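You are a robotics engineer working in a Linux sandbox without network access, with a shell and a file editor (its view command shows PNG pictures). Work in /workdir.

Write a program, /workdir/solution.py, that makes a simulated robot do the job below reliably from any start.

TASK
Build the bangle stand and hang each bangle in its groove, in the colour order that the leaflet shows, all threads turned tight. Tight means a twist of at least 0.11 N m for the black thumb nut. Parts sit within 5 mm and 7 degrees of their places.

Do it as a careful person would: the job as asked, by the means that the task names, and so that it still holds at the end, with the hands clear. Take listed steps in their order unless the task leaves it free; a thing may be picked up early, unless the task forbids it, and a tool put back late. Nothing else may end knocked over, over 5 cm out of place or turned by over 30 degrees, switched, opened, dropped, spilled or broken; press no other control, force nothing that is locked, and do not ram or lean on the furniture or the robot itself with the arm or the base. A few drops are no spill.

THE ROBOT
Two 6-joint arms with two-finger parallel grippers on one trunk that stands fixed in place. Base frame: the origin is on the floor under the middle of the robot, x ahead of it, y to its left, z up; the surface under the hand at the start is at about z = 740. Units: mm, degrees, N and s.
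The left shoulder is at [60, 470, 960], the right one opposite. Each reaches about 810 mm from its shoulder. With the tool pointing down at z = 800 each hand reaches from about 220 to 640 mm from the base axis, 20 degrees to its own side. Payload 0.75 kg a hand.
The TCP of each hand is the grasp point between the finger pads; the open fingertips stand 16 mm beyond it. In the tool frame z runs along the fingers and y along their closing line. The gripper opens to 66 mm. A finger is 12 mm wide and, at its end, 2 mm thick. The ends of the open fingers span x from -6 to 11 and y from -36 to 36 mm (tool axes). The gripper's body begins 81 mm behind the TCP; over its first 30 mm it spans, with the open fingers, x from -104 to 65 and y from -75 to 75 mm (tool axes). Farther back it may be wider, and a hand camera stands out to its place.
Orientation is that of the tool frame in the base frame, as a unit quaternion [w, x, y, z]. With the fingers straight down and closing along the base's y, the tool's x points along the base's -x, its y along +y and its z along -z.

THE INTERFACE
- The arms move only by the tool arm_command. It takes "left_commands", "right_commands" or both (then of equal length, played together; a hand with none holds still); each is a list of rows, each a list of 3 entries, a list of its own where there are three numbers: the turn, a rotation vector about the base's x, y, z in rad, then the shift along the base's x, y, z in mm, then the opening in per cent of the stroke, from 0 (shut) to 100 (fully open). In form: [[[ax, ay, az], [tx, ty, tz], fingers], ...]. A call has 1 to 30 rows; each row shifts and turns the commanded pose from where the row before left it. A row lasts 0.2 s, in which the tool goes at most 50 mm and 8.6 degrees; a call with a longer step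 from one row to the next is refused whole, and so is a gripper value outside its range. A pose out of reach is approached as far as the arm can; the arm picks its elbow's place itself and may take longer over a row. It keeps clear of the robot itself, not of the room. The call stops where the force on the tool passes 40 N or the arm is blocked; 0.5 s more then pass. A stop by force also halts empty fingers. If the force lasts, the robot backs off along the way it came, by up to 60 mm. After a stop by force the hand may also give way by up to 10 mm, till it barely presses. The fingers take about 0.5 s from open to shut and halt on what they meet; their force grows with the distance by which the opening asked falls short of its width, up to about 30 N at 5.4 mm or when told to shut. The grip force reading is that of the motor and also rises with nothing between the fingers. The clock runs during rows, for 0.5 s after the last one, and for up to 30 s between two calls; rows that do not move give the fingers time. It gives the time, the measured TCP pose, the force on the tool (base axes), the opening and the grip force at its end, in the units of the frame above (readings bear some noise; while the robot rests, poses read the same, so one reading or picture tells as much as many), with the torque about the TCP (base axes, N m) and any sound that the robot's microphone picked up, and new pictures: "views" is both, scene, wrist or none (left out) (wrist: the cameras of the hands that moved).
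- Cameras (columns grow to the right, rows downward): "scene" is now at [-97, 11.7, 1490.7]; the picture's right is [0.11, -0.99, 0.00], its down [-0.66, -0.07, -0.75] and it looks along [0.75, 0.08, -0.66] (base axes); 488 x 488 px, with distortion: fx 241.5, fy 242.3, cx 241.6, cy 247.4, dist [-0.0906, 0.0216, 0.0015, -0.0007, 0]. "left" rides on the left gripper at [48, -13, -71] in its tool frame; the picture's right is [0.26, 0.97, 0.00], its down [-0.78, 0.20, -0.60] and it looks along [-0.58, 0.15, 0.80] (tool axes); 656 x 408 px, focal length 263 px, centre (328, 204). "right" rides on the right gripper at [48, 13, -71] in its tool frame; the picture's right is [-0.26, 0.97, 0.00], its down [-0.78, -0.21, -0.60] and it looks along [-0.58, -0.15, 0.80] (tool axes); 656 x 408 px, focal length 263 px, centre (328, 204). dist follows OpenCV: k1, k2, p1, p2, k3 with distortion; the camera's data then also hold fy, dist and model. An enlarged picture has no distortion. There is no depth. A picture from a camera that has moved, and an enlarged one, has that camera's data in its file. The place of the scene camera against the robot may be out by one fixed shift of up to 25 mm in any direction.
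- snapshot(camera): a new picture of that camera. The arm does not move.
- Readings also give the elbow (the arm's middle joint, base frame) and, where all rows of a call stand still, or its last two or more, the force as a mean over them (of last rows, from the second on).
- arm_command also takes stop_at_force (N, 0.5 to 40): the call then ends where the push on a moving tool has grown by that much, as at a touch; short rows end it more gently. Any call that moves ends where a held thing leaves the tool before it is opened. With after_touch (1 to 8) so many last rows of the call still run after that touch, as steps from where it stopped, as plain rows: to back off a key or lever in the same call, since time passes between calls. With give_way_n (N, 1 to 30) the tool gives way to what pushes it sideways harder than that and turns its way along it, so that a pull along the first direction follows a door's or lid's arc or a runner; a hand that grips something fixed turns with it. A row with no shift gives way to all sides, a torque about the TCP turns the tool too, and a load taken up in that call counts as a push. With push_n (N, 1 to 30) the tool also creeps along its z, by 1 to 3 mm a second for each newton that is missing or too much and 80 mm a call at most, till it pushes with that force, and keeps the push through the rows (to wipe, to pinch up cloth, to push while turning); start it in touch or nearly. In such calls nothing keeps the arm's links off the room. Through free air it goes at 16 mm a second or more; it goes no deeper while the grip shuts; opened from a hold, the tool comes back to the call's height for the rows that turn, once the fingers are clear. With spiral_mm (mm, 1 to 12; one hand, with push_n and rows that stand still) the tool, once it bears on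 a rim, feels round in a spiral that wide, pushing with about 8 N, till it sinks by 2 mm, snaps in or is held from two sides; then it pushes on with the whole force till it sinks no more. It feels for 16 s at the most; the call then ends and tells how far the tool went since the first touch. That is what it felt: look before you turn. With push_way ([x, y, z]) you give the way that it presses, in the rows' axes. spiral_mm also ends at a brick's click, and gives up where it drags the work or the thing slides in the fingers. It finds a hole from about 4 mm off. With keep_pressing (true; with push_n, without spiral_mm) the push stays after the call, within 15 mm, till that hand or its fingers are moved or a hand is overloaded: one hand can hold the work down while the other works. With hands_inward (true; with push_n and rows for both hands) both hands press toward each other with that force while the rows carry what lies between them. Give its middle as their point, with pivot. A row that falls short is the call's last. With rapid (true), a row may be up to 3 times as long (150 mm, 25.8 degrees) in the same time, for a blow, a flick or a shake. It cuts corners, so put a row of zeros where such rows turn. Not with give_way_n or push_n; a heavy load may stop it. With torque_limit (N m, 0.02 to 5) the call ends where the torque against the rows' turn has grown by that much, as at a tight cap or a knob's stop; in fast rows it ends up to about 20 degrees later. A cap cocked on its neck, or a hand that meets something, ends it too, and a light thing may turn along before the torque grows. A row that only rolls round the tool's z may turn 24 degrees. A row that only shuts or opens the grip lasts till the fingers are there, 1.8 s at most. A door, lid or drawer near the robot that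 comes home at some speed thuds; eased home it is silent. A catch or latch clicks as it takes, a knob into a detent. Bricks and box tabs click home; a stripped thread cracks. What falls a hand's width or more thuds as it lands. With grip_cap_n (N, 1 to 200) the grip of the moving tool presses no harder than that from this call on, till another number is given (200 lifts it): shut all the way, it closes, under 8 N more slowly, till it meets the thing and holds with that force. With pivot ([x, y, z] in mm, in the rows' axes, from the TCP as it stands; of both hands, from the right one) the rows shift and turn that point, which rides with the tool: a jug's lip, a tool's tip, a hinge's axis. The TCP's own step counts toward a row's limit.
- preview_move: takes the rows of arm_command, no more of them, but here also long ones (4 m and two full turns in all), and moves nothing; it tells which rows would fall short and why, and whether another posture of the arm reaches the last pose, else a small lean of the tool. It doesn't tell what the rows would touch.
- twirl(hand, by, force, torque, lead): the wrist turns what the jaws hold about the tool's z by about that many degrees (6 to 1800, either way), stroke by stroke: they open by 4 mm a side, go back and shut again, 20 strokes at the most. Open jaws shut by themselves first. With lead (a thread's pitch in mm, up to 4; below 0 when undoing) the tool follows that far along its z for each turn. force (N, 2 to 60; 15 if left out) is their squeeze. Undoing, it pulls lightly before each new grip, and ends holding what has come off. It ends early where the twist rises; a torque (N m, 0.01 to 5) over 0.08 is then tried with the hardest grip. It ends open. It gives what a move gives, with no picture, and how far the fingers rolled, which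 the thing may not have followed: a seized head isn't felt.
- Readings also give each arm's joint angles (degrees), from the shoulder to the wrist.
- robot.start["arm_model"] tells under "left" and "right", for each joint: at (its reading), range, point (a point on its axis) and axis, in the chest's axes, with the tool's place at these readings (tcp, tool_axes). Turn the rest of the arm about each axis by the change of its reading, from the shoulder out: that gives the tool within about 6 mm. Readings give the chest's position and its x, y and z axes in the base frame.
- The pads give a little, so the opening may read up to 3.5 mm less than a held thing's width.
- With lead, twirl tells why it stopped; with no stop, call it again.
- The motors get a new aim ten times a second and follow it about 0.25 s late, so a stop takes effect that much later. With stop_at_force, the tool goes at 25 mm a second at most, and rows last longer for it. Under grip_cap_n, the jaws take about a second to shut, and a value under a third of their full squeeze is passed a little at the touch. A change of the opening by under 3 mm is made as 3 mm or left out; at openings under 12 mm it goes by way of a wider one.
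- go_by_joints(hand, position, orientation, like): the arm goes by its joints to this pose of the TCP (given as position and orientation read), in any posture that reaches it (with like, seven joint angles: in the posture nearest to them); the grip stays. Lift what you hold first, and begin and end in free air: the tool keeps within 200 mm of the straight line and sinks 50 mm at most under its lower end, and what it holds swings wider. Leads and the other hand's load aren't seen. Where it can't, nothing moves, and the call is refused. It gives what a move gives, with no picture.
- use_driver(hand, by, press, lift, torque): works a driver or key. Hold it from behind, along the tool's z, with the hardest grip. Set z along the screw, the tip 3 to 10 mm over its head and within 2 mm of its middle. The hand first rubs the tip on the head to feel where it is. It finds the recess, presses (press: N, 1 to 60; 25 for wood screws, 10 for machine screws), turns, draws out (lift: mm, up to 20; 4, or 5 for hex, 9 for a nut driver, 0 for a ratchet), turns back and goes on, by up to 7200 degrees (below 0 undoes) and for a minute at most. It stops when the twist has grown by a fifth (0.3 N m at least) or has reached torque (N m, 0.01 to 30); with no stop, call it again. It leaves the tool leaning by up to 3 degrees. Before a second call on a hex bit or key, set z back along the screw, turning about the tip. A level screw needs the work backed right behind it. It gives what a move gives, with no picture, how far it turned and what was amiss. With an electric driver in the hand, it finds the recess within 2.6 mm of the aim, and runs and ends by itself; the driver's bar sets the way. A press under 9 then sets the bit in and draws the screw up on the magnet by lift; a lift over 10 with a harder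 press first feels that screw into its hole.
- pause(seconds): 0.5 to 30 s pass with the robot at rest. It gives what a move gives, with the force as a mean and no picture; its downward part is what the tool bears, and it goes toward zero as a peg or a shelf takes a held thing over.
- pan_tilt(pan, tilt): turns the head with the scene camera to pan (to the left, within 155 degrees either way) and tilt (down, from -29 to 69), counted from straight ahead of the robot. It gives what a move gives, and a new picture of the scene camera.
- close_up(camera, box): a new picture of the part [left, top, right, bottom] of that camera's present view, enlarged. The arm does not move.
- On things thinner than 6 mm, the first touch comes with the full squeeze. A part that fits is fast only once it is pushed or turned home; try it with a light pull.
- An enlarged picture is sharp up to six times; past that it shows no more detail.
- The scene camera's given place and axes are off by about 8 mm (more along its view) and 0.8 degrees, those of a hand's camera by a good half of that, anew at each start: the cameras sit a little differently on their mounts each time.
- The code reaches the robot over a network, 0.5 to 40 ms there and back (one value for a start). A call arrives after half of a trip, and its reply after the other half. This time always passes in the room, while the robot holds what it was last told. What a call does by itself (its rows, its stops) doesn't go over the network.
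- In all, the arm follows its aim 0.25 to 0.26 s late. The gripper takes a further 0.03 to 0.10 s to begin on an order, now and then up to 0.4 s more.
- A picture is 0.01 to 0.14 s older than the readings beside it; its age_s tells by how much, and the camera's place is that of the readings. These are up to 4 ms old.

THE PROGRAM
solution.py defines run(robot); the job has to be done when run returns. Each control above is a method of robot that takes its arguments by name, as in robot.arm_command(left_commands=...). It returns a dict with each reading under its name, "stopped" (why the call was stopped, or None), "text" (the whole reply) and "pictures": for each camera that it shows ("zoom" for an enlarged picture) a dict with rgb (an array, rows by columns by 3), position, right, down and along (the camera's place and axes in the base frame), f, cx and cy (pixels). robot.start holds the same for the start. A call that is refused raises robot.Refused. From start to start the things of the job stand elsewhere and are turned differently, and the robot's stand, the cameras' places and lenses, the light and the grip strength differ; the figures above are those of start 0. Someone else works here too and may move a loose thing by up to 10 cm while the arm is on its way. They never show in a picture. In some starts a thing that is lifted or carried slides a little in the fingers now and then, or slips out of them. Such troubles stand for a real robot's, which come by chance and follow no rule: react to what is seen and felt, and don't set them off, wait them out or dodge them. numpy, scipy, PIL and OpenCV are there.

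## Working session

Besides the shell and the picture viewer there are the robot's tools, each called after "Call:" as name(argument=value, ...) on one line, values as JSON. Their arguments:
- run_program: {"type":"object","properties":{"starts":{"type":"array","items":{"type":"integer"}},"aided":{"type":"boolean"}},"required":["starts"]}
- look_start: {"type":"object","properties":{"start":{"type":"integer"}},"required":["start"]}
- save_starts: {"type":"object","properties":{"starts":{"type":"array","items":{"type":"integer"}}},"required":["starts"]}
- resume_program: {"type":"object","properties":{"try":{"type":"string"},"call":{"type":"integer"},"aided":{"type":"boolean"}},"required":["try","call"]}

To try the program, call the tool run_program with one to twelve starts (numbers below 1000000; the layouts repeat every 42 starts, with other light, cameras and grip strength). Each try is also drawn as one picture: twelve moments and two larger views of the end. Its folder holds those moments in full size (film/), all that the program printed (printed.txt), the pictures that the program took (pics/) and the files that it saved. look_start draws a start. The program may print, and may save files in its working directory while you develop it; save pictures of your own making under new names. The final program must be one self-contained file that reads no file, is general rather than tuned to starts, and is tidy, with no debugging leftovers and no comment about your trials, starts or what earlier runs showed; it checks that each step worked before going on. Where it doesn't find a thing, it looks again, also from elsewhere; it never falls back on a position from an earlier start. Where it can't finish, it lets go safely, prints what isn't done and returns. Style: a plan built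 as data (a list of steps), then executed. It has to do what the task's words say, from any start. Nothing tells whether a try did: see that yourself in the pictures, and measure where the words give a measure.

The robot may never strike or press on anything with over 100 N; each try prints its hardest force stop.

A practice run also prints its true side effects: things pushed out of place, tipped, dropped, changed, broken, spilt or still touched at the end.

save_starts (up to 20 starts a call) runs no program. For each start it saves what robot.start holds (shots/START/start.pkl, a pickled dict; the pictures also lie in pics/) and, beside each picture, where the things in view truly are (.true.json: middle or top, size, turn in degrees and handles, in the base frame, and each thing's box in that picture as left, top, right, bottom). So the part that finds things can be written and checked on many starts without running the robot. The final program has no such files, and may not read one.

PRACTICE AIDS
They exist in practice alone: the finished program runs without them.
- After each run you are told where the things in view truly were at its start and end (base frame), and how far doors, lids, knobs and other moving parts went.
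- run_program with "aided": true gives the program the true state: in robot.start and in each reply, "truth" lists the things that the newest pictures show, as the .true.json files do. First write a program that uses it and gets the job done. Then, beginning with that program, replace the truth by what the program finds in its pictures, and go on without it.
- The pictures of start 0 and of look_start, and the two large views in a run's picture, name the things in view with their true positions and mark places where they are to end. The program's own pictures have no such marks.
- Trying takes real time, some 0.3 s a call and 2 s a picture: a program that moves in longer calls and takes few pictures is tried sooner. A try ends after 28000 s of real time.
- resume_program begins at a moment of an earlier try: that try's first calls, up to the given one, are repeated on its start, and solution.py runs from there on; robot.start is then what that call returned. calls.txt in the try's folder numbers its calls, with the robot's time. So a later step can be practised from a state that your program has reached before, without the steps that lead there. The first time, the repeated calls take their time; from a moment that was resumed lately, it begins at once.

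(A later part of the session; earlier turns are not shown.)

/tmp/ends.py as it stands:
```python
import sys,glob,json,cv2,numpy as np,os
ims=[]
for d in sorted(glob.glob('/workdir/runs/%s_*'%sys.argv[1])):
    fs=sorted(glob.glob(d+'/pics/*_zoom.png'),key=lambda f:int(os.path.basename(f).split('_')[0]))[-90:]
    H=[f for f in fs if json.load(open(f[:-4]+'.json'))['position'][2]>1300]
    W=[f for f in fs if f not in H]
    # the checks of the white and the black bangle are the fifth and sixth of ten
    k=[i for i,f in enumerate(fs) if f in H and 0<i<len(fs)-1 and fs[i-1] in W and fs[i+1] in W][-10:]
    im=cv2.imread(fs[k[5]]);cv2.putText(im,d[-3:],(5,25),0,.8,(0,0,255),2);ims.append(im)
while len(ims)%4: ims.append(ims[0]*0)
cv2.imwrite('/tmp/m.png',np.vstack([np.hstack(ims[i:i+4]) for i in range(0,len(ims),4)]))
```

Call:
run_program(starts=[463,468,470,474,476,477,484,489,493,495,498,502])

```text
start 463: the program ran to its end; ended at 1108 s after 1004 calls; force stops 0; side effects: none; picture: runs/051_start463/film.png
truly, at the start (base frame, mm): bangle stand foot middle [481.0, 93.0, 752.0], turned -81.0 degrees; price sign middle [545.0, -327.0, 772.0], turned -90.0 degrees; short post middle [540.0, 264.0, 801.0], turned -97.0 degrees; long velvet roll middle [348.0, 434.0, 764.0], turned -107.0 degrees; red bangle middle [454.0, -265.0, 777.0], turned -90.0 degrees; orange bangle middle [361.0, -181.0, 777.0], turned -90.0 degrees; yellow bangle middle [362.0, -349.0, 777.0], turned -90.0 degrees; green bangle middle [454.0, -307.0, 777.0], turned -90.0 degrees; middling post middle [556.0, 399.0, 826.0], turned -97.0 degrees; long velvet roll middle [410.0, 242.0, 764.0], turned 3.0 degrees; teal bangle middle [362.0, -265.0, 777.0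], turned -90.0 degrees; blue bangle middle [453.0, -181.0, 777.0], turned -90.0 degrees; purple bangle middle [454.0, -349.0, 777.0], turned -90.0 degrees; pink bangle middle [362.0, -223.0, 777.0], turned -90.0 degrees; tall post middle [548.0, 331.0, 851.0], turned -97.0 degrees; short velvet roll middle [503.0, 372.0, 764.0], turned 83.0 degrees
truly, at the end (base frame, mm): bangle stand foot middle [387.0, 32.0, 752.0], turned -29.0 degrees; price sign middle [337.0, -61.0, 777.0], turned -29.0 degrees; short post middle [356.0, -26.0, 797.0], turned 61.0 degrees; long velvet roll middle [357.0, -25.0, 820.0], turned 151.0 degrees; red bangle middle [286.0, 14.0, 807.0], turned -29.0 degrees; orange bangle middle [321.0, -6.0, 807.0], turned -27.0 degrees; yellow bangle middle [394.0, -46.0, 807.0], turned -30.0 degrees; green bangle middle [428.0, -65.0, 807.0], turned -30.0 degrees; middling post middle [395.0, 45.0, 822.0], turned -119.0 degrees; long velvet roll middle [394.0, 45.0, 870.0], turned 152.0 degrees; teal bangle middle [324.0, 82.0, 857.0], turned -28.0 degrees; blue bangle middle [355.0, 66.0, 857.0], turned -27.0 degrees; purple bangle middle [433.0, 24.0, 857.0], turned 160.0 degrees; pink bangle middle [465.0, 7.0, 857.0], turned -28.0 degrees; tall post middle [433.0, 115.0, 847.0], turned -118.0 degrees; short velvet roll middle [433.0, 115.0, 920.0], turned -29.0 degrees
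Trying to put the purple bangle in its place: the right arm was stopped: stopped in row 9 (right hand): the held thing left the tool; the commanded pose is now the measured one
The stand is built and the bangles hang.

start 468: the program ran to its end; ended at 1441 s after 1279 calls; force stops 0; side effects: none; picture: runs/051_start468/film.png
truly, at the start (base frame, mm): bangle stand foot middle [598.0, -60.0, 752.0], turned -88.0 degrees; price sign middle [695.0, -377.0, 772.0], turned -90.0 degrees; short post middle [683.0, 202.0, 801.0], turned -89.0 degrees; long velvet roll middle [476.0, 193.0, 764.0], turned -85.0 degrees; red bangle middle [603.0, -315.0, 777.0], turned -90.0 degrees; orange bangle middle [511.0, -231.0, 777.0], turned -90.0 degrees; yellow bangle middle [511.0, -399.0, 777.0], turned -90.0 degrees; green bangle middle [603.0, -357.0, 777.0], turned -90.0 degrees; middling post middle [681.0, 338.0, 826.0], turned -89.0 degrees; long velvet roll middle [546.0, 269.0, 764.0], turned -89.0 degrees; teal bangle middle [511.0, -315.0, 777.0], turned -90.0 degrees; blue bangle middle [603.0, -231.0, 777.0], turned -90.0 degrees; purple bangle middle [603.0, -399.0, 777.0], turned -90.0 degrees; pink bangle middle [511.0, -273.0, 777.0], turned -90.0 degrees; tall post middle [682.0, 270.0, 851.0], turned -89.0 degrees; short velvet roll middle [623.0, 227.0, 764.0], turned -73.0 degrees
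truly, at the end (base frame, mm): bangle stand foot middle [455.0, -47.0, 752.0], turned 3.0 degrees; price sign middle [460.0, -152.0, 777.0], turned 3.0 degrees; short post middle [458.0, -112.0, 797.0], turned -178.0 degrees; long velvet roll middle [454.0, -31.0, 870.0], turned 2.0 degrees; red bangle middle [378.0, -114.0, 807.0], turned 0.0 degrees; orange bangle middle [414.0, -113.0, 807.0], turned 1.0 degrees; yellow bangle middle [502.0, -110.0, 807.0], turned 1.0 degrees; green bangle middle [540.0, -109.0, 807.0], turned 1.0 degrees; middling post middle [454.0, -32.0, 822.0], turned -178.0 degrees; long velvet roll middle [458.0, -112.0, 820.0], turned 2.0 degrees; teal bangle middle [374.0, -35.0, 857.0], turned 2.0 degrees; blue bangle middle [412.0, -33.0, 857.0], turned 1.0 degrees; purple bangle middle [497.0, -30.0, 857.0], turned -179.0 degrees; pink bangle middle [536.0, -28.0, 857.0], turned -179.0 degrees; tall post middle [450.0, 48.0, 847.0], turned -177.0 degrees; short velvet roll middle [450.0, 48.0, 920.0], turned 3.0 degrees
The stand is built and the bangles hang.

start 470: the program ran to its end; ended at 1196 s after 1105 calls; force stops 0; side effects: none; picture: runs/051_start470/film.png
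truly, at the start (base frame, mm): bangle stand foot middle [472.0, 61.0, 752.0], turned -85.0 degrees; price sign middle [563.0, -262.0, 772.0], turned -88.0 degrees; short post middle [545.0, 298.0, 801.0], turned -93.0 degrees; long velvet roll middle [339.0, 473.0, 764.0], turned -100.0 degrees; red bangle middle [469.0, -204.0, 777.0], turned -88.0 degrees; orange bangle middle [374.0, -123.0, 777.0], turned -88.0 degrees; yellow bangle middle [380.0, -291.0, 777.0], turned -88.0 degrees; green bangle middle [471.0, -246.0, 777.0], turned -88.0 degrees; middling post middle [552.0, 434.0, 826.0], turned -93.0 degrees; long velvet roll middle [373.0, 255.0, 761.0], turned -179.0 degrees; teal bangle middle [377.0, -207.0, 777.0], turned -88.0 degrees; blue bangle middle [466.0, -120.0, 777.0], turned -88.0 degrees; purple bangle middle [472.0, -288.0, 777.0], turned -88.0 degrees; pink bangle middle [375.0, -165.0, 777.0], turned -88.0 degrees; tall post middle [549.0, 366.0, 851.0], turned -93.0 degrees; short velvet roll middle [485.0, 423.0, 764.0], turned -110.0 degrees
truly, at the end (base frame, mm): bangle stand foot middle [394.0, 69.0, 752.0], turned -34.0 degrees; price sign middle [335.0, -18.0, 777.0], turned -34.0 degrees; short post middle [357.0, 15.0, 797.0], turned 55.0 degrees; long velvet roll middle [357.0, 15.0, 820.0], turned -35.0 degrees; red bangle middle [290.0, 63.0, 807.0], turned -33.0 degrees; orange bangle middle [322.0, 40.0, 807.0], turned -36.0 degrees; yellow bangle middle [393.0, -10.0, 807.0], turned -36.0 degrees; green bangle middle [423.0, -31.0, 807.0], turned -35.0 degrees; middling post middle [402.0, 82.0, 822.0], turned -124.0 degrees; long velvet roll middle [402.0, 82.0, 870.0], turned 146.0 degrees; teal bangle middle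 [334.0, 127.0, 857.0], turned -33.0 degrees; blue bangle middle [367.0, 105.0, 857.0], turned -34.0 degrees; purple bangle middle [438.0, 58.0, 857.0], turned -35.0 degrees; pink bangle middle [469.0, 37.0, 857.0], turned -34.0 degrees; tall post middle [447.0, 148.0, 847.0], turned -123.0 degrees; short velvet roll middle [447.0, 148.0, 920.0], turned 147.0 degrees
Trying to put the top nut in its place: the nut is no longer where it was
The stand is built and the bangles hang.

start 474: the program ran to its end; ended at 1503 s after 1290 calls; force stops 0; side effects: none; picture: runs/051_start474/film.png
truly, at the start (base frame, mm): bangle stand foot middle [550.0, 17.0, 752.0], turned 86.0 degrees; price sign middle [645.0, -277.0, 772.0], turned -90.0 degrees; short post middle [648.0, 304.0, 801.0], turned -87.0 degrees; long velvet roll middle [426.0, 294.0, 764.0], turned 73.0 degrees; red bangle middle [553.0, -215.0, 777.0], turned -90.0 degrees; orange bangle middle [461.0, -131.0, 777.0], turned -90.0 degrees; yellow bangle middle [462.0, -299.0, 777.0], turned -90.0 degrees; green bangle middle [554.0, -257.0, 777.0], turned -90.0 degrees; middling post middle [639.0, 440.0, 826.0], turned -87.0 degrees; long velvet roll middle [513.0, 306.0, 764.0], turned -84.0 degrees; teal bangle middle [461.0, -215.0, 777.0], turned -90.0 degrees; blue bangle middle [553.0, -131.0, 777.0], turned -90.0 degrees; purple bangle middle [554.0, -299.0, 777.0], turned -90.0 degrees; pink bangle middle [461.0, -173.0, 777.0], turned -90.0 degrees; tall post middle [644.0, 372.0, 851.0], turned -87.0 degrees; short velvet roll middle [599.0, 433.0, 764.0], turned 96.0 degrees
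truly, at the end (base frame, mm): bangle stand foot middle [395.0, 43.0, 752.0], turned 0.0 degrees; price sign middle [394.0, -62.0, 777.0], turned -1.0 degrees; short post middle [394.0, -22.0, 797.0], turned 179.0 degrees; long velvet roll middle [394.0, -22.0, 820.0], turned 178.0 degrees; red bangle middle [315.0, -19.0, 807.0], turned -3.0 degrees; orange bangle middle [353.0, -20.0, 807.0], turned -2.0 degrees; yellow bangle middle [437.0, -23.0, 807.0], turned -4.0 degrees; green bangle middle [477.0, -25.0, 807.0], turned -4.0 degrees; middling post middle [395.0, 58.0, 822.0], turned -91.0 degrees; long velvet roll middle [395.0, 58.0, 870.0], turned -1.0 degrees; teal bangle middle [314.0, 59.0, 857.0], turned 0.0 degrees; blue bangle middle [354.0, 59.0, 857.0], turned 0.0 degrees; purple bangle middle [439.0, 58.0, 856.0], turned 178.0 degrees; pink bangle middle [475.0, 58.0, 857.0], turned 180.0 degrees; tall post middle [396.0, 138.0, 847.0], turned 180.0 degrees; short velvet roll middle [396.0, 138.0, 920.0], turned -1.0 degrees
Trying to put the sign in its place: the sign does not come free
Trying to put the sign in its place: the sign does not come free
Trying to put the top roll in its place: the short roll cannot be taken where it lies
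Trying to put the top roll in its place: the short roll cannot be taken where it lies
Trying to put the top roll in its place: the short roll cannot be taken where it lies
Trying to put the top roll in its place: the short roll cannot be taken where it lies
Trying to put the top roll in its place: the short roll cannot be taken where it lies
Trying to put the teal bangle in its place: the foot is not in sight
Trying to put the teal bangle in its place: the foot is not in sight
Trying to put the teal bangle in its place: the foot is not in sight
The stand is built and the bangles hang.

start 476: the program ran to its end; ended at 1948 s after 1640 calls; force stops 0; side effects: none; picture: runs/051_start476/film.png
truly, at the start (base frame, mm): bangle stand foot middle [553.0, -17.0, 752.0], turned -8.0 degrees; price sign middle [611.0, -352.0, 772.0], turned -92.0 degrees; short post middle [628.0, 201.0, 801.0], turned -92.0 degrees; long velvet roll middle [419.0, 254.0, 764.0], turned -82.0 degrees; red bangle middle [522.0, -286.0, 777.0], turned -92.0 degrees; orange bangle middle [433.0, -198.0, 777.0], turned -92.0 degrees; yellow bangle middle [427.0, -366.0, 777.0], turned -92.0 degrees; green bangle middle [520.0, -328.0, 777.0], turned -92.0 degrees; middling post middle [633.0, 337.0, 826.0], turned -92.0 degrees; long velvet roll middle [495.0, 275.0, 764.0], turned -92.0 degrees; teal bangle middle [430.0, -282.0, 777.0], turned -92.0 degrees; blue bangle middle [525.0, -202.0, 777.0], turned -92.0 degrees; purple bangle middle [519.0, -370.0, 777.0], turned -92.0 degrees; pink bangle middle [432.0, -240.0, 777.0], turned -92.0 degrees; tall post middle [631.0, 269.0, 851.0], turned -92.0 degrees; short velvet roll middle [552.0, 344.0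, 764.0], turned -90.0 degrees
truly, at the end (base frame, mm): bangle stand foot middle [419.0, 15.0, 752.0], turned -7.0 degrees; price sign middle [405.0, -89.0, 777.0], turned -8.0 degrees; short post middle [410.0, -49.0, 797.0], turned 173.0 degrees; long velvet roll middle [410.0, -49.0, 820.0], turned -7.0 degrees; red bangle middle [331.0, -39.0, 807.0], turned -7.0 degrees; orange bangle middle [368.0, -44.0, 807.0], turned -7.0 degrees; yellow bangle middle [453.0, -54.0, 807.0], turned -8.0 degrees; green bangle middle [491.0, -59.0, 807.0], turned -8.0 degrees; middling post middle [421.0, 30.0, 822.0], turned -98.0 degrees; long velvet roll middle [421.0, 30.0, 870.0], turned -8.0 degrees; teal bangle middle [341.0, 41.0, 857.0], turned -8.0 degrees; blue bangle middle [378.0, 36.0, 857.0], turned -6.0 degrees; purple bangle middle [464.0, 24.0, 856.0], turned 171.0 degrees; pink bangle middle [501.0, 19.0, 857.0], turned -9.0 degrees; tall post middle [431.0, 110.0, 847.0], turned 173.0 degrees; short velvet roll middle [431.0, 110.0, 920.0], turned 173.0 degrees
Trying to set the foot where both arms reach it: the foot is no longer where it was
Trying to put the top roll in its place: the left arm was stopped: stopped in row 6 (left hand): the held thing left the tool; the commanded pose is now the measured one
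Trying to put the top nut in its place: the right arm was stopped: stopped in row 10 (right hand): the held thing left the tool; the commanded pose is now the measured one
Trying to turn the top nut tight: the nut is not in its place
Trying to put the low nut in its place: the nut is nowhere to be seen
Trying to put the low nut in its place: the nut is nowhere to be seen
Trying to put the pink bangle in its place: the right arm was stopped: stopped in row 15 (right hand): the held thing left the tool; the commanded pose is now the measured one
Trying to put the low nut in its place: the nut is nowhere to be seen
Trying to put the low nut in its place: the nut is nowhere to be seen
Not done: put the low nut in its place; turn the low nut tight

start 477: the program ran to its end; ended at 1332 s after 1247 calls; force stops 0; side effects: none; picture: runs/051_start477/film.png
truly, at the start (base frame, mm): bangle stand foot middle [551.0, -56.0, 752.0], turned -70.0 degrees; price sign middle [664.0, -382.0, 772.0], turned -93.0 degrees; short post middle [626.0, 191.0, 801.0], turned -87.0 degrees; long velvet roll middle [406.0, 198.0, 764.0], turned 112.0 degrees; red bangle middle [575.0, -315.0, 777.0], turned -93.0 degrees; orange bangle middle [488.0, -227.0, 777.0], turned -93.0 degrees; yellow bangle middle [479.0, -395.0, 777.0], turned -93.0 degrees; green bangle middle [573.0, -357.0, 777.0], turned -93.0 degrees; middling post middle [619.0, 326.0, 826.0], turned -87.0 degrees; long velvet roll middle [487.0, 251.0, 764.0], turned -87.0 degrees; teal bangle middle [483.0, -311.0, 777.0], turned -93.0 degrees; blue bangle middle [579.0, -232.0, 777.0], turned -93.0 degrees; purple bangle middle [571.0, -399.0, 777.0], turned -93.0 degrees; pink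 bangle middle [485.0, -269.0, 777.0], turned -93.0 degrees; tall post middle [622.0, 259.0, 851.0], turned -87.0 degrees; short velvet roll middle [549.0, 254.0, 764.0], turned -87.0 degrees
truly, at the end (base frame, mm): bangle stand foot middle [406.0, -33.0, 752.0], turned -2.0 degrees; price sign middle [403.0, -138.0, 777.0], turned -2.0 degrees; short post middle [404.0, -98.0, 797.0], turned 178.0 degrees; long velvet roll middle [407.0, -18.0, 870.0], turned 179.0 degrees; red bangle middle [324.0, -97.0, 807.0], turned -2.0 degrees; orange bangle middle [361.0, -97.0, 807.0], turned -1.0 degrees; yellow bangle middle [446.0, -99.0, 807.0], turned -2.0 degrees; green bangle middle [486.0, -99.0, 807.0], turned 0.0 degrees; middling post middle [407.0, -18.0, 822.0], turned 178.0 degrees; long velvet roll middle [404.0, -98.0, 820.0], turned -1.0 degrees; teal bangle middle [326.0, -16.0, 857.0], turned -1.0 degrees; blue bangle middle [364.0, -17.0, 857.0], turned -2.0 degrees; purple bangle middle [450.0, -19.0, 856.0], turned 179.0 degrees; pink bangle middle [487.0, -20.0, 857.0], turned 179.0 degrees; tall post middle [409.0, 62.0, 847.0], turned -91.0 degrees; short velvet roll middle [409.0, 62.0, 920.0], turned 1.0 degrees
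Trying to put the middle nut in its place: the nut does not come free
The stand is built and the bangles hang.

start 484: the program ran to its end; ended at 1703 s after 1576 calls; force stops 0; side effects: none; picture: runs/051_start484/film.png
truly, at the start (base frame, mm): bangle stand foot middle [552.0, -26.0, 752.0], turned 82.0 degrees; price sign middle [644.0, -313.0, 772.0], turned -89.0 degrees; short post middle [660.0, 244.0, 801.0], turned -84.0 degrees; long velvet roll middle [434.0, 201.0, 764.0], turned -97.0 degrees; red bangle middle [551.0, -252.0, 777.0], turned -89.0 degrees; orange bangle middle [458.0, -169.0, 777.0], turned -89.0 degrees; yellow bangle middle [461.0, -337.0, 777.0], turned -89.0 degrees; green bangle middle [552.0, -294.0, 777.0], turned -89.0 degrees; middling post middle [645.0, 379.0, 826.0], turned -84.0 degrees; long velvet roll middle [517.0, 296.0, 764.0], turned -84.0 degrees; teal bangle middle [459.0, -253.0, 777.0], turned -89.0 degrees; blue bangle middle [550.0, -168.0, 777.0], turned -89.0 degrees; purple bangle middle [553.0, -336.0, 777.0], turned -89.0 degrees; pink bangle middle [459.0, -211.0, 777.0], turned -89.0 degrees; tall post middle [652.0, 312.0, 851.0], turned -84.0 degrees; short velvet roll middle [589.0, 336.0, 764.0], turned 100.0 degrees
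truly, at the end (base frame, mm): bangle stand foot middle [488.0, 24.0, 752.0], turned -33.0 degrees; price sign middle [431.0, -64.0, 777.0], turned -33.0 degrees; short post middle [453.0, -30.0, 797.0], turned -123.0 degrees; long velvet roll middle [496.0, 37.0, 870.0], turned -30.0 degrees; red bangle middle [385.0, 13.0, 807.0], turned -31.0 degrees; orange bangle middle [416.0, -6.0, 807.0], turned -30.0 degrees; yellow bangle middle [489.0, -54.0, 807.0], turned -34.0 degrees; green bangle middle [520.0, -74.0, 807.0], turned -30.0 degrees; middling post middle [496.0, 37.0, 822.0], turned -123.0 degrees; long velvet roll middle [453.0, -30.0, 820.0], turned -33.0 degrees; teal bangle middle [427.0, 78.0, 857.0], turned -29.0 degrees; blue bangle middle [461.0, 58.0, 857.0], turned -31.0 degrees; purple bangle middle [534.0, 15.0, 857.0], turned -32.0 degrees; pink bangle middle [566.0, -5.0, 857.0], turned -30.0 degrees; tall post middle [540.0, 104.0, 847.0], turned -123.0 degrees; short velvet roll middle [540.0, 104.0, 920.0], turned 147.0 degrees
Trying to put the top nut in its place: the nut does not go home
Trying to put the top nut in its place: the nut does not go in
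The stand is built and the bangles hang.

start 489: the program ran to its end; ended at 1280 s after 1189 calls; force stops 0; side effects: none; picture: runs/051_start489/film.png
truly, at the start (base frame, mm): bangle stand foot middle [545.0, -28.0, 752.0], turned -111.0 degrees; price sign middle [639.0, -361.0, 772.0], turned -87.0 degrees; short post middle [672.0, 197.0, 801.0], turned -88.0 degrees; long velvet roll middle [438.0, 224.0, 764.0], turned 64.0 degrees; red bangle middle [544.0, -304.0, 777.0], turned -87.0 degrees; orange bangle middle [448.0, -225.0, 777.0], turned -87.0 degrees; yellow bangle middle [457.0, -393.0, 777.0], turned -87.0 degrees; green bangle middle [546.0, -346.0, 777.0], turned -87.0 degrees; middling post middle [667.0, 333.0, 826.0], turned -88.0 degrees; long velvet roll middle [533.0, 261.0, 764.0], turned -88.0 degrees; teal bangle middle [452.0, -309.0, 777.0], turned -87.0 degrees; blue bangle middle [540.0, -220.0, 777.0], turned -87.0 degrees; purple bangle middle [548.0, -388.0, 777.0], turned -87.0 degrees; pink bangle middle [450.0, -267.0, 777.0], turned -87.0 degrees; tall post middle [669.0, 265.0, 851.0], turned -88.0 degrees; short velvet roll middle [595.0, 263.0, 764.0], turned -88.0 degrees
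truly, at the end (base frame, mm): bangle stand foot middle [414.0, -29.0, 752.0], turned -5.0 degrees; price sign middle [405.0, -134.0, 777.0], turned -5.0 degrees; short post middle [408.0, -94.0, 797.0], turned 175.0 degrees; long velvet roll middle [408.0, -94.0, 820.0], turned 175.0 degrees; red bangle middle [328.0, -87.0, 807.0], turned -6.0 degrees; orange bangle middle [366.0, -90.0, 807.0], turned -5.0 degrees; yellow bangle middle [451.0, -98.0, 807.0], turned -6.0 degrees; green bangle middle [489.0, -102.0, 807.0], turned -7.0 degrees; middling post middle [415.0, -14.0, 822.0], turned -96.0 degrees; long velvet roll middle [415.0, -14.0, 870.0], turned -6.0 degrees; teal bangle middle [334.0, -5.0, 857.0], turned -6.0 degrees; blue bangle middle [373.0, -10.0, 857.0], turned -7.0 degrees; purple bangle middle [460.0, -19.0, 857.0], turned -7.0 degrees; pink bangle middle [496.0, -23.0, 857.0], turned -7.0 degrees; tall post middle [422.0, 65.0, 847.0], turned -95.0 degrees; short velvet roll middle [422.0, 65.0, 920.0], turned -5.0 degrees
The stand is built and the bangles hang.

start 493: the program ran to its end; ended at 1383 s after 1140 calls; force stops 0; side effects: none; picture: runs/051_start493/film.png
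truly, at the start (base frame, mm): bangle stand foot middle [548.0, 72.0, 752.0], turned -95.0 degrees; price sign middle [640.0, -291.0, 772.0], turned -89.0 degrees; short post middle [656.0, 298.0, 801.0], turned -93.0 degrees; long velvet roll middle [413.0, 349.0, 760.0], turned -98.0 degrees; red bangle middle [548.0, -230.0, 777.0], turned -89.0 degrees; orange bangle middle [454.0, -147.0, 777.0], turned -89.0 degrees; yellow bangle middle [457.0, -315.0, 777.0], turned -89.0 degrees; green bangle middle [548.0, -272.0, 777.0], turned -89.0 degrees; middling post middle [664.0, 434.0, 826.0], turned -93.0 degrees; long velvet roll middle [524.0, 374.0, 764.0], turned -93.0 degrees; teal bangle middle [456.0, -231.0, 777.0], turned -89.0 degrees; blue bangle middle [546.0, -146.0, 777.0], turned -89.0 degrees; purple bangle middle [549.0, -314.0, 777.0], turned -89.0 degrees; pink bangle middle [455.0, -189.0, 777.0], turned -89.0 degrees; tall post middle [660.0, 366.0, 851.0], turned -93.0 degrees; short velvet roll middle [583.0, 343.0, 764.0], turned 76.0 degrees
truly, at the end (base frame, mm): bangle stand foot middle [455.0, 74.0, 752.0], turned -36.0 degrees; price sign middle [394.0, -11.0, 777.0], turned -36.0 degrees; short post middle [418.0, 21.0, 797.0], turned -126.0 degrees; long velvet roll middle [464.0, 86.0, 870.0], turned 142.0 degrees; red bangle middle [352.0, 69.0, 807.0], turned -34.0 degrees; orange bangle middle [381.0, 47.0, 807.0], turned -35.0 degrees; yellow bangle middle [452.0, -4.0, 807.0], turned -37.0 degrees; green bangle middle [481.0, -25.0, 807.0], turned -35.0 degrees; middling post middle [464.0, 86.0, 822.0], turned -126.0 degrees; long velvet roll middle [418.0, 21.0, 820.0], turned -36.0 degrees; teal bangle middle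 [400.0, 136.0, 857.0], turned -37.0 degrees; blue bangle middle [430.0, 113.0, 857.0], turned -37.0 degrees; purple bangle middle [497.0, 60.0, 857.0], turned -38.0 degrees; pink bangle middle [529.0, 36.0, 857.0], turned -39.0 degrees; tall post middle [511.0, 151.0, 847.0], turned -126.0 degrees; short velvet roll middle [511.0, 151.0, 920.0], turned -36.0 degrees
Trying to put the middle nut in its place: the right arm cannot reach [461. -80. 770.]
Trying to put the low nut in its place: the nut cannot be taken where it lies
Trying to put the low nut in its place: the nut cannot be taken where it lies
Trying to put the low nut in its place: the nut cannot be taken where it lies
Trying to put the low nut in its place: the nut cannot be taken where it lies
Trying to put the low nut in its place: the nut cannot be taken where it lies
Trying to put the low nut in its place: the nut cannot be taken where it lies
Trying to put the low nut in its place: the nut cannot be taken where it lies
Trying to put the low nut in its place: the nut cannot be taken where it lies
Trying to put the low nut in its place: the nut cannot be taken where it lies
Trying to put the low nut in its place: the nut cannot be taken where it lies
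Trying to put the low nut in its place: the nut cannot be taken where it lies
Trying to put the low nut in its place: the nut cannot be taken where it lies
Not done: put the low nut in its place; turn the low nut tight

start 495: the program ran to its end; ended at 1235 s after 1113 calls; force stops 0; side effects: none; picture: runs/051_start495/film.png
truly, at the start (base frame, mm): bangle stand foot middle [522.0, 28.0, 752.0], turned -95.0 degrees; price sign middle [576.0, -341.0, 772.0], turned -94.0 degrees; short post middle [589.0, 257.0, 801.0], turned -87.0 degrees; long velvet roll middle [388.0, 316.0, 764.0], turned -87.0 degrees; red bangle middle [489.0, -272.0, 777.0], turned -94.0 degrees; orange bangle middle [404.0, -181.0, 777.0], turned -94.0 degrees; yellow bangle middle [391.0, -349.0, 777.0], turned -94.0 degrees; green bangle middle [486.0, -314.0, 777.0], turned -94.0 degrees; middling post middle [583.0, 393.0, 826.0], turned -87.0 degrees; long velvet roll middle [450.0, 319.0, 764.0], turned -87.0 degrees; teal bangle middle [398.0, -265.0, 777.0], turned -94.0 degrees; blue bangle middle [496.0, -189.0, 777.0], turned -94.0 degrees; purple bangle middle [483.0, -356.0, 777.0], turned -94.0 degrees; pink bangle middle [401.0, -223.0, 777.0], turned -94.0 degrees; tall post middle [586.0, 325.0, 851.0], turned -87.0 degrees; short velvet roll middle [514.0, 203.0, 763.0], turned -79.0 degrees
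truly, at the end (base frame, mm): bangle stand foot middle [390.0, 25.0, 752.0], turned -11.0 degrees; price sign middle [371.0, -78.0, 777.0], turned -10.0 degrees; short post middle [378.0, -39.0, 797.0], turned -101.0 degrees; long velvet roll middle [378.0, -39.0, 820.0], turned -11.0 degrees; red bangle middle [299.0, -23.0, 807.0], turned -10.0 degrees; orange bangle middle [337.0, -31.0, 807.0], turned -10.0 degrees; yellow bangle middle [421.0, -47.0, 807.0], turned -11.0 degrees; green bangle middle [457.0, -54.0, 807.0], turned -12.0 degrees; middling post middle [393.0, 40.0, 822.0], turned -11.0 degrees; long velvet roll middle [392.0, 40.0, 870.0], turned -11.0 degrees; teal bangle middle [315.0, 55.0, 857.0], turned -10.0 degrees; blue bangle middle [351.0, 48.0, 857.0], turned -11.0 degrees; purple bangle middle [433.0, 32.0, 857.0], turned -10.0 degrees; pink bangle middle [472.0, 26.0, 857.0], turned -12.0 degrees; tall post middle [407.0, 119.0, 847.0], turned 169.0 degrees; short velvet roll middle [407.0, 119.0, 920.0], turned -11.0 degrees
The stand is built and the bangles hang.

start 498: the program ran to its end; ended at 1137 s after 1039 calls; force stops 0; side effects: none; picture: runs/051_start498/film.png
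truly, at the start (base frame, mm): bangle stand foot middle [552.0, -110.0, 752.0], turned -102.0 degrees; price sign middle [637.0, -411.0, 772.0], turned -83.0 degrees; short post middle [615.0, 130.0, 801.0], turned -103.0 degrees; long velvet roll middle [437.0, 240.0, 764.0], turned -103.0 degrees; red bangle middle [538.0, -361.0, 777.0], turned -83.0 degrees; orange bangle middle [436.0, -290.0, 777.0], turned -83.0 degrees; yellow bangle middle [458.0, -456.0, 777.0], turned -83.0 degrees; green bangle middle [544.0, -403.0, 777.0], turned -83.0 degrees; middling post middle [645.0, 263.0, 826.0], turned -103.0 degrees; long velvet roll middle [498.0, 227.0, 764.0], turned -103.0 degrees; teal bangle middle [447.0, -373.0, 777.0], turned -83.0 degrees; blue bangle middle [527.0, -278.0, 777.0], turned -83.0 degrees; purple bangle middle [549.0, -444.0, 777.0], turned -83.0 degrees; pink bangle middle [442.0, -331.0, 777.0], turned -83.0 degrees; tall post middle [630.0, 196.0, 851.0], turned -103.0 degrees; short velvet roll middle [541.0, 123.0, 764.0], turned -85.0 degrees
truly, at the end (base frame, mm): bangle stand foot middle [412.0, -30.0, 752.0], turned -4.0 degrees; price sign middle [405.0, -135.0, 777.0], turned -4.0 degrees; short post middle [407.0, -95.0, 797.0], turned 177.0 degrees; long velvet roll middle [407.0, -95.0, 820.0], turned -3.0 degrees; red bangle middle [329.0, -90.0, 807.0], turned -5.0 degrees; orange bangle middle [367.0, -92.0, 807.0], turned -3.0 degrees; yellow bangle middle [450.0, -97.0, 807.0], turned -5.0 degrees; green bangle middle [488.0, -100.0, 807.0], turned -5.0 degrees; middling post middle [413.0, -15.0, 822.0], turned 176.0 degrees; long velvet roll middle [413.0, -15.0, 870.0], turned -4.0 degrees; teal bangle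 middle [333.0, -9.0, 857.0], turned -4.0 degrees; blue bangle middle [370.0, -12.0, 857.0], turned -3.0 degrees; purple bangle middle [455.0, -18.0, 857.0], turned 176.0 degrees; pink bangle middle [494.0, -21.0, 857.0], turned 176.0 degrees; tall post middle [418.0, 65.0, 847.0], turned 177.0 degrees; short velvet roll middle [418.0, 65.0, 920.0], turned -4.0 degrees
The stand is built and the bangles hang.

start 502: the program ran to its end; ended at 1224 s after 1092 calls; force stops 0; side effects: none; picture: runs/051_start502/film.png
truly, at the start (base frame, mm): bangle stand foot middle [467.0, 81.0, 752.0], turned 90.0 degrees; price sign middle [553.0, -254.0, 772.0], turned -83.0 degrees; short post middle [540.0, 297.0, 801.0], turned -93.0 degrees; long velvet roll middle [345.0, 426.0, 764.0], turned 93.0 degrees; red bangle middle [454.0, -204.0, 777.0], turned -83.0 degrees; orange bangle middle [353.0, -131.0, 777.0], turned -83.0 degrees; yellow bangle middle [373.0, -298.0, 777.0], turned -83.0 degrees; green bangle middle [459.0, -245.0, 777.0], turned -83.0 degrees; middling post middle [547.0, 432.0, 826.0], turned -93.0 degrees; long velvet roll middle [418.0, 478.0, 764.0], turned -98.0 degrees; teal bangle middle [363.0, -215.0, 777.0], turned -83.0 degrees; blue bangle middle [444.0, -120.0, 777.0], turned -83.0 degrees; purple bangle middle [464.0, -287.0, 777.0], turned -83.0 degrees; pink bangle middle [358.0, -173.0, 777.0], turned -83.0 degrees; tall post middle [544.0, 365.0, 851.0], turned -93.0 degrees; short velvet roll middle [470.0, 368.0, 764.0], turned -93.0 degrees
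truly, at the end (base frame, mm): bangle stand foot middle [402.0, 73.0, 752.0], turned -33.0 degrees; price sign middle [345.0, -15.0, 777.0], turned -34.0 degrees; short post middle [366.0, 18.0, 797.0], turned 55.0 degrees; long velvet roll middle [366.0, 18.0, 820.0], turned -35.0 degrees; red bangle middle [300.0, 65.0, 807.0], turned -36.0 degrees; orange bangle middle [331.0, 43.0, 807.0], turned -33.0 degrees; yellow bangle middle [401.0, -6.0, 807.0], turned -36.0 degrees; green bangle middle [432.0, -29.0, 806.0], turned -36.0 degrees; middling post middle [410.0, 85.0, 822.0], turned -124.0 degrees; long velvet roll middle [410.0, 85.0, 870.0], turned -34.0 degrees; teal bangle middle [343.0, 130.0, 857.0], turned -33.0 degrees; blue bangle middle [376.0, 108.0, 857.0], turned -32.0 degrees; purple bangle middle [445.0, 62.0, 857.0], turned -34.0 degrees; pink bangle middle [477.0, 40.0, 857.0], turned -35.0 degrees; tall post middle [455.0, 152.0, 847.0], turned -124.0 degrees; short velvet roll middle [455.0, 152.0, 920.0], turned -33.0 degrees
The stand is built and the bangles hang.
```

```bash
cd /workdir; python /tmp/ends.py 051; ls runs/051_start476/pics | wc -l; ls runs/051_start493/pics | wc -l; ls runs/051_start476
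```

```text
1664
982
calls.txt
film
film.png
pics
printed.txt
solution.pyTraceback (most recent call last):
  File "/tmp/ends.py", line 9, in <module>
    im=cv2.imread(fs[k[5]]);cv2.putText(im,d[-3:],(5,25),0,.8,(0,0,255),2);ims.append(im)
                     ~^^^
IndexError: list index out of range
```

View /workdir/runs/051_start493/film.png

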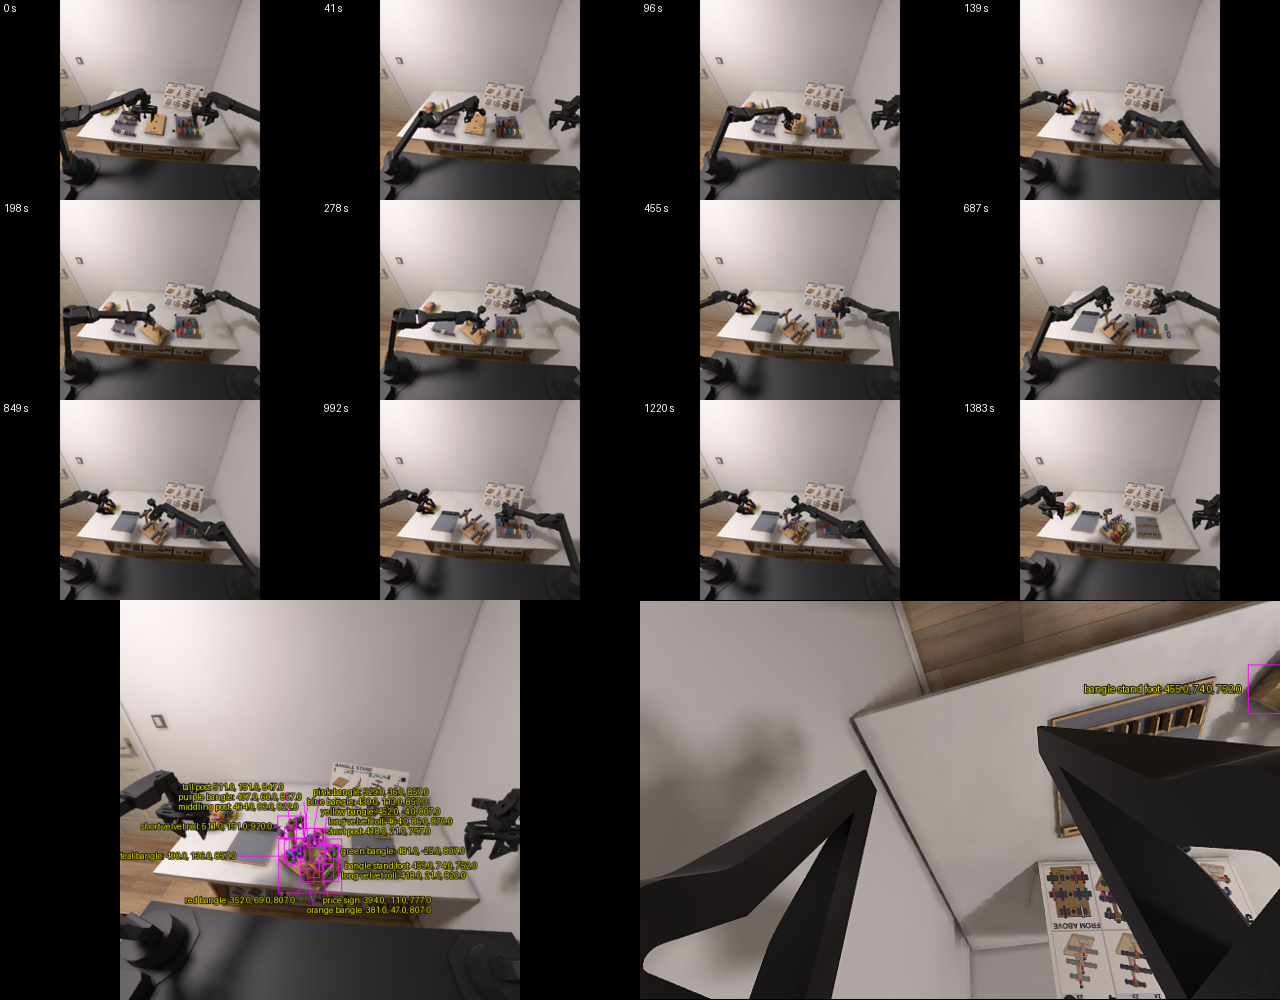

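View /workdir/runs/051_start476/film.png

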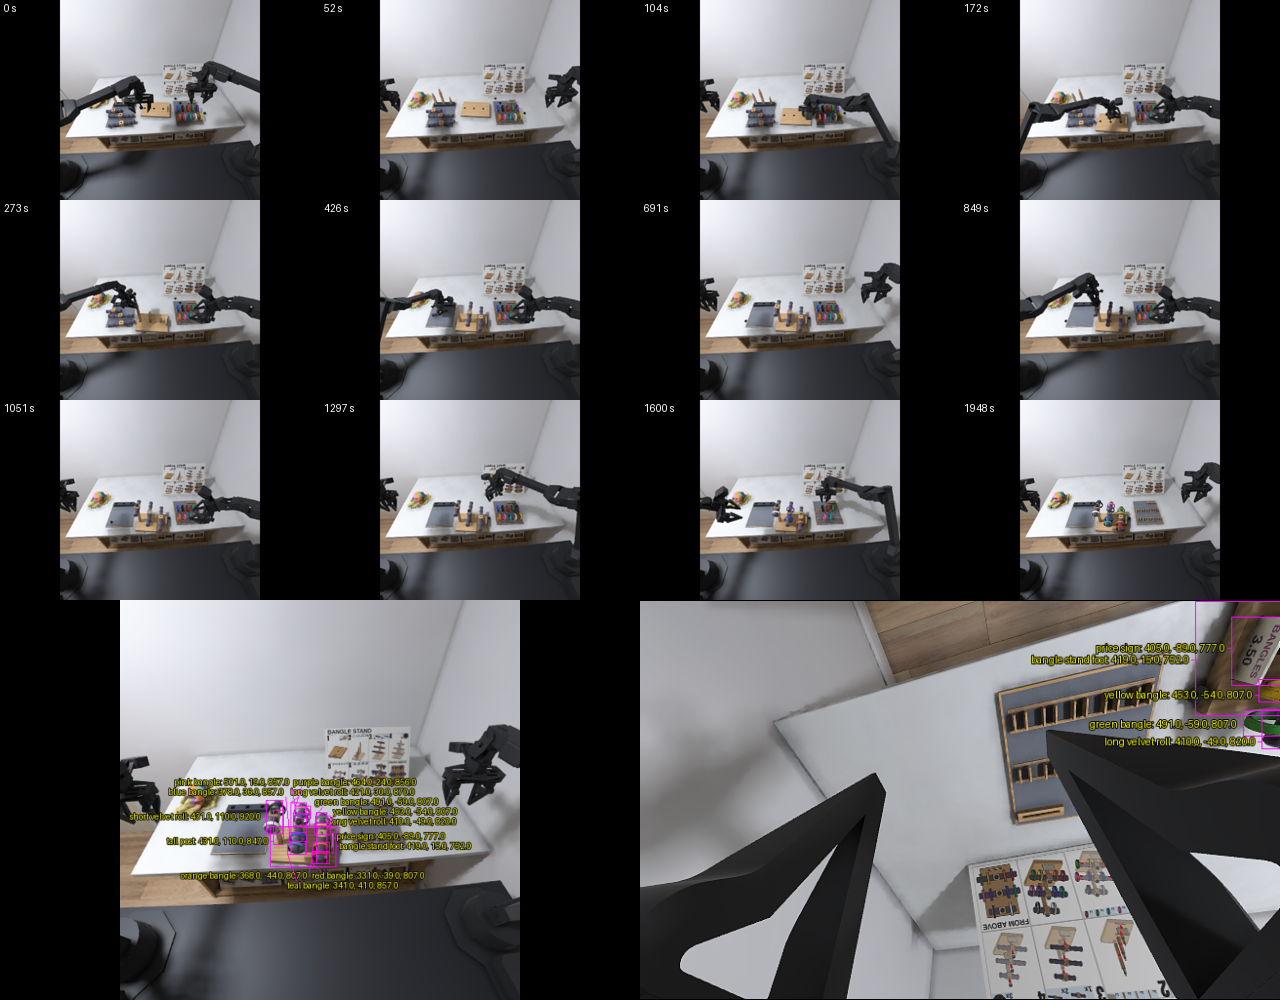

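Call:
save_starts(starts=[493])

```text
shots/493: start.pkl, pics/000_scene.true.json, pics/000_right.true.json, pics/000_left.true.json
```

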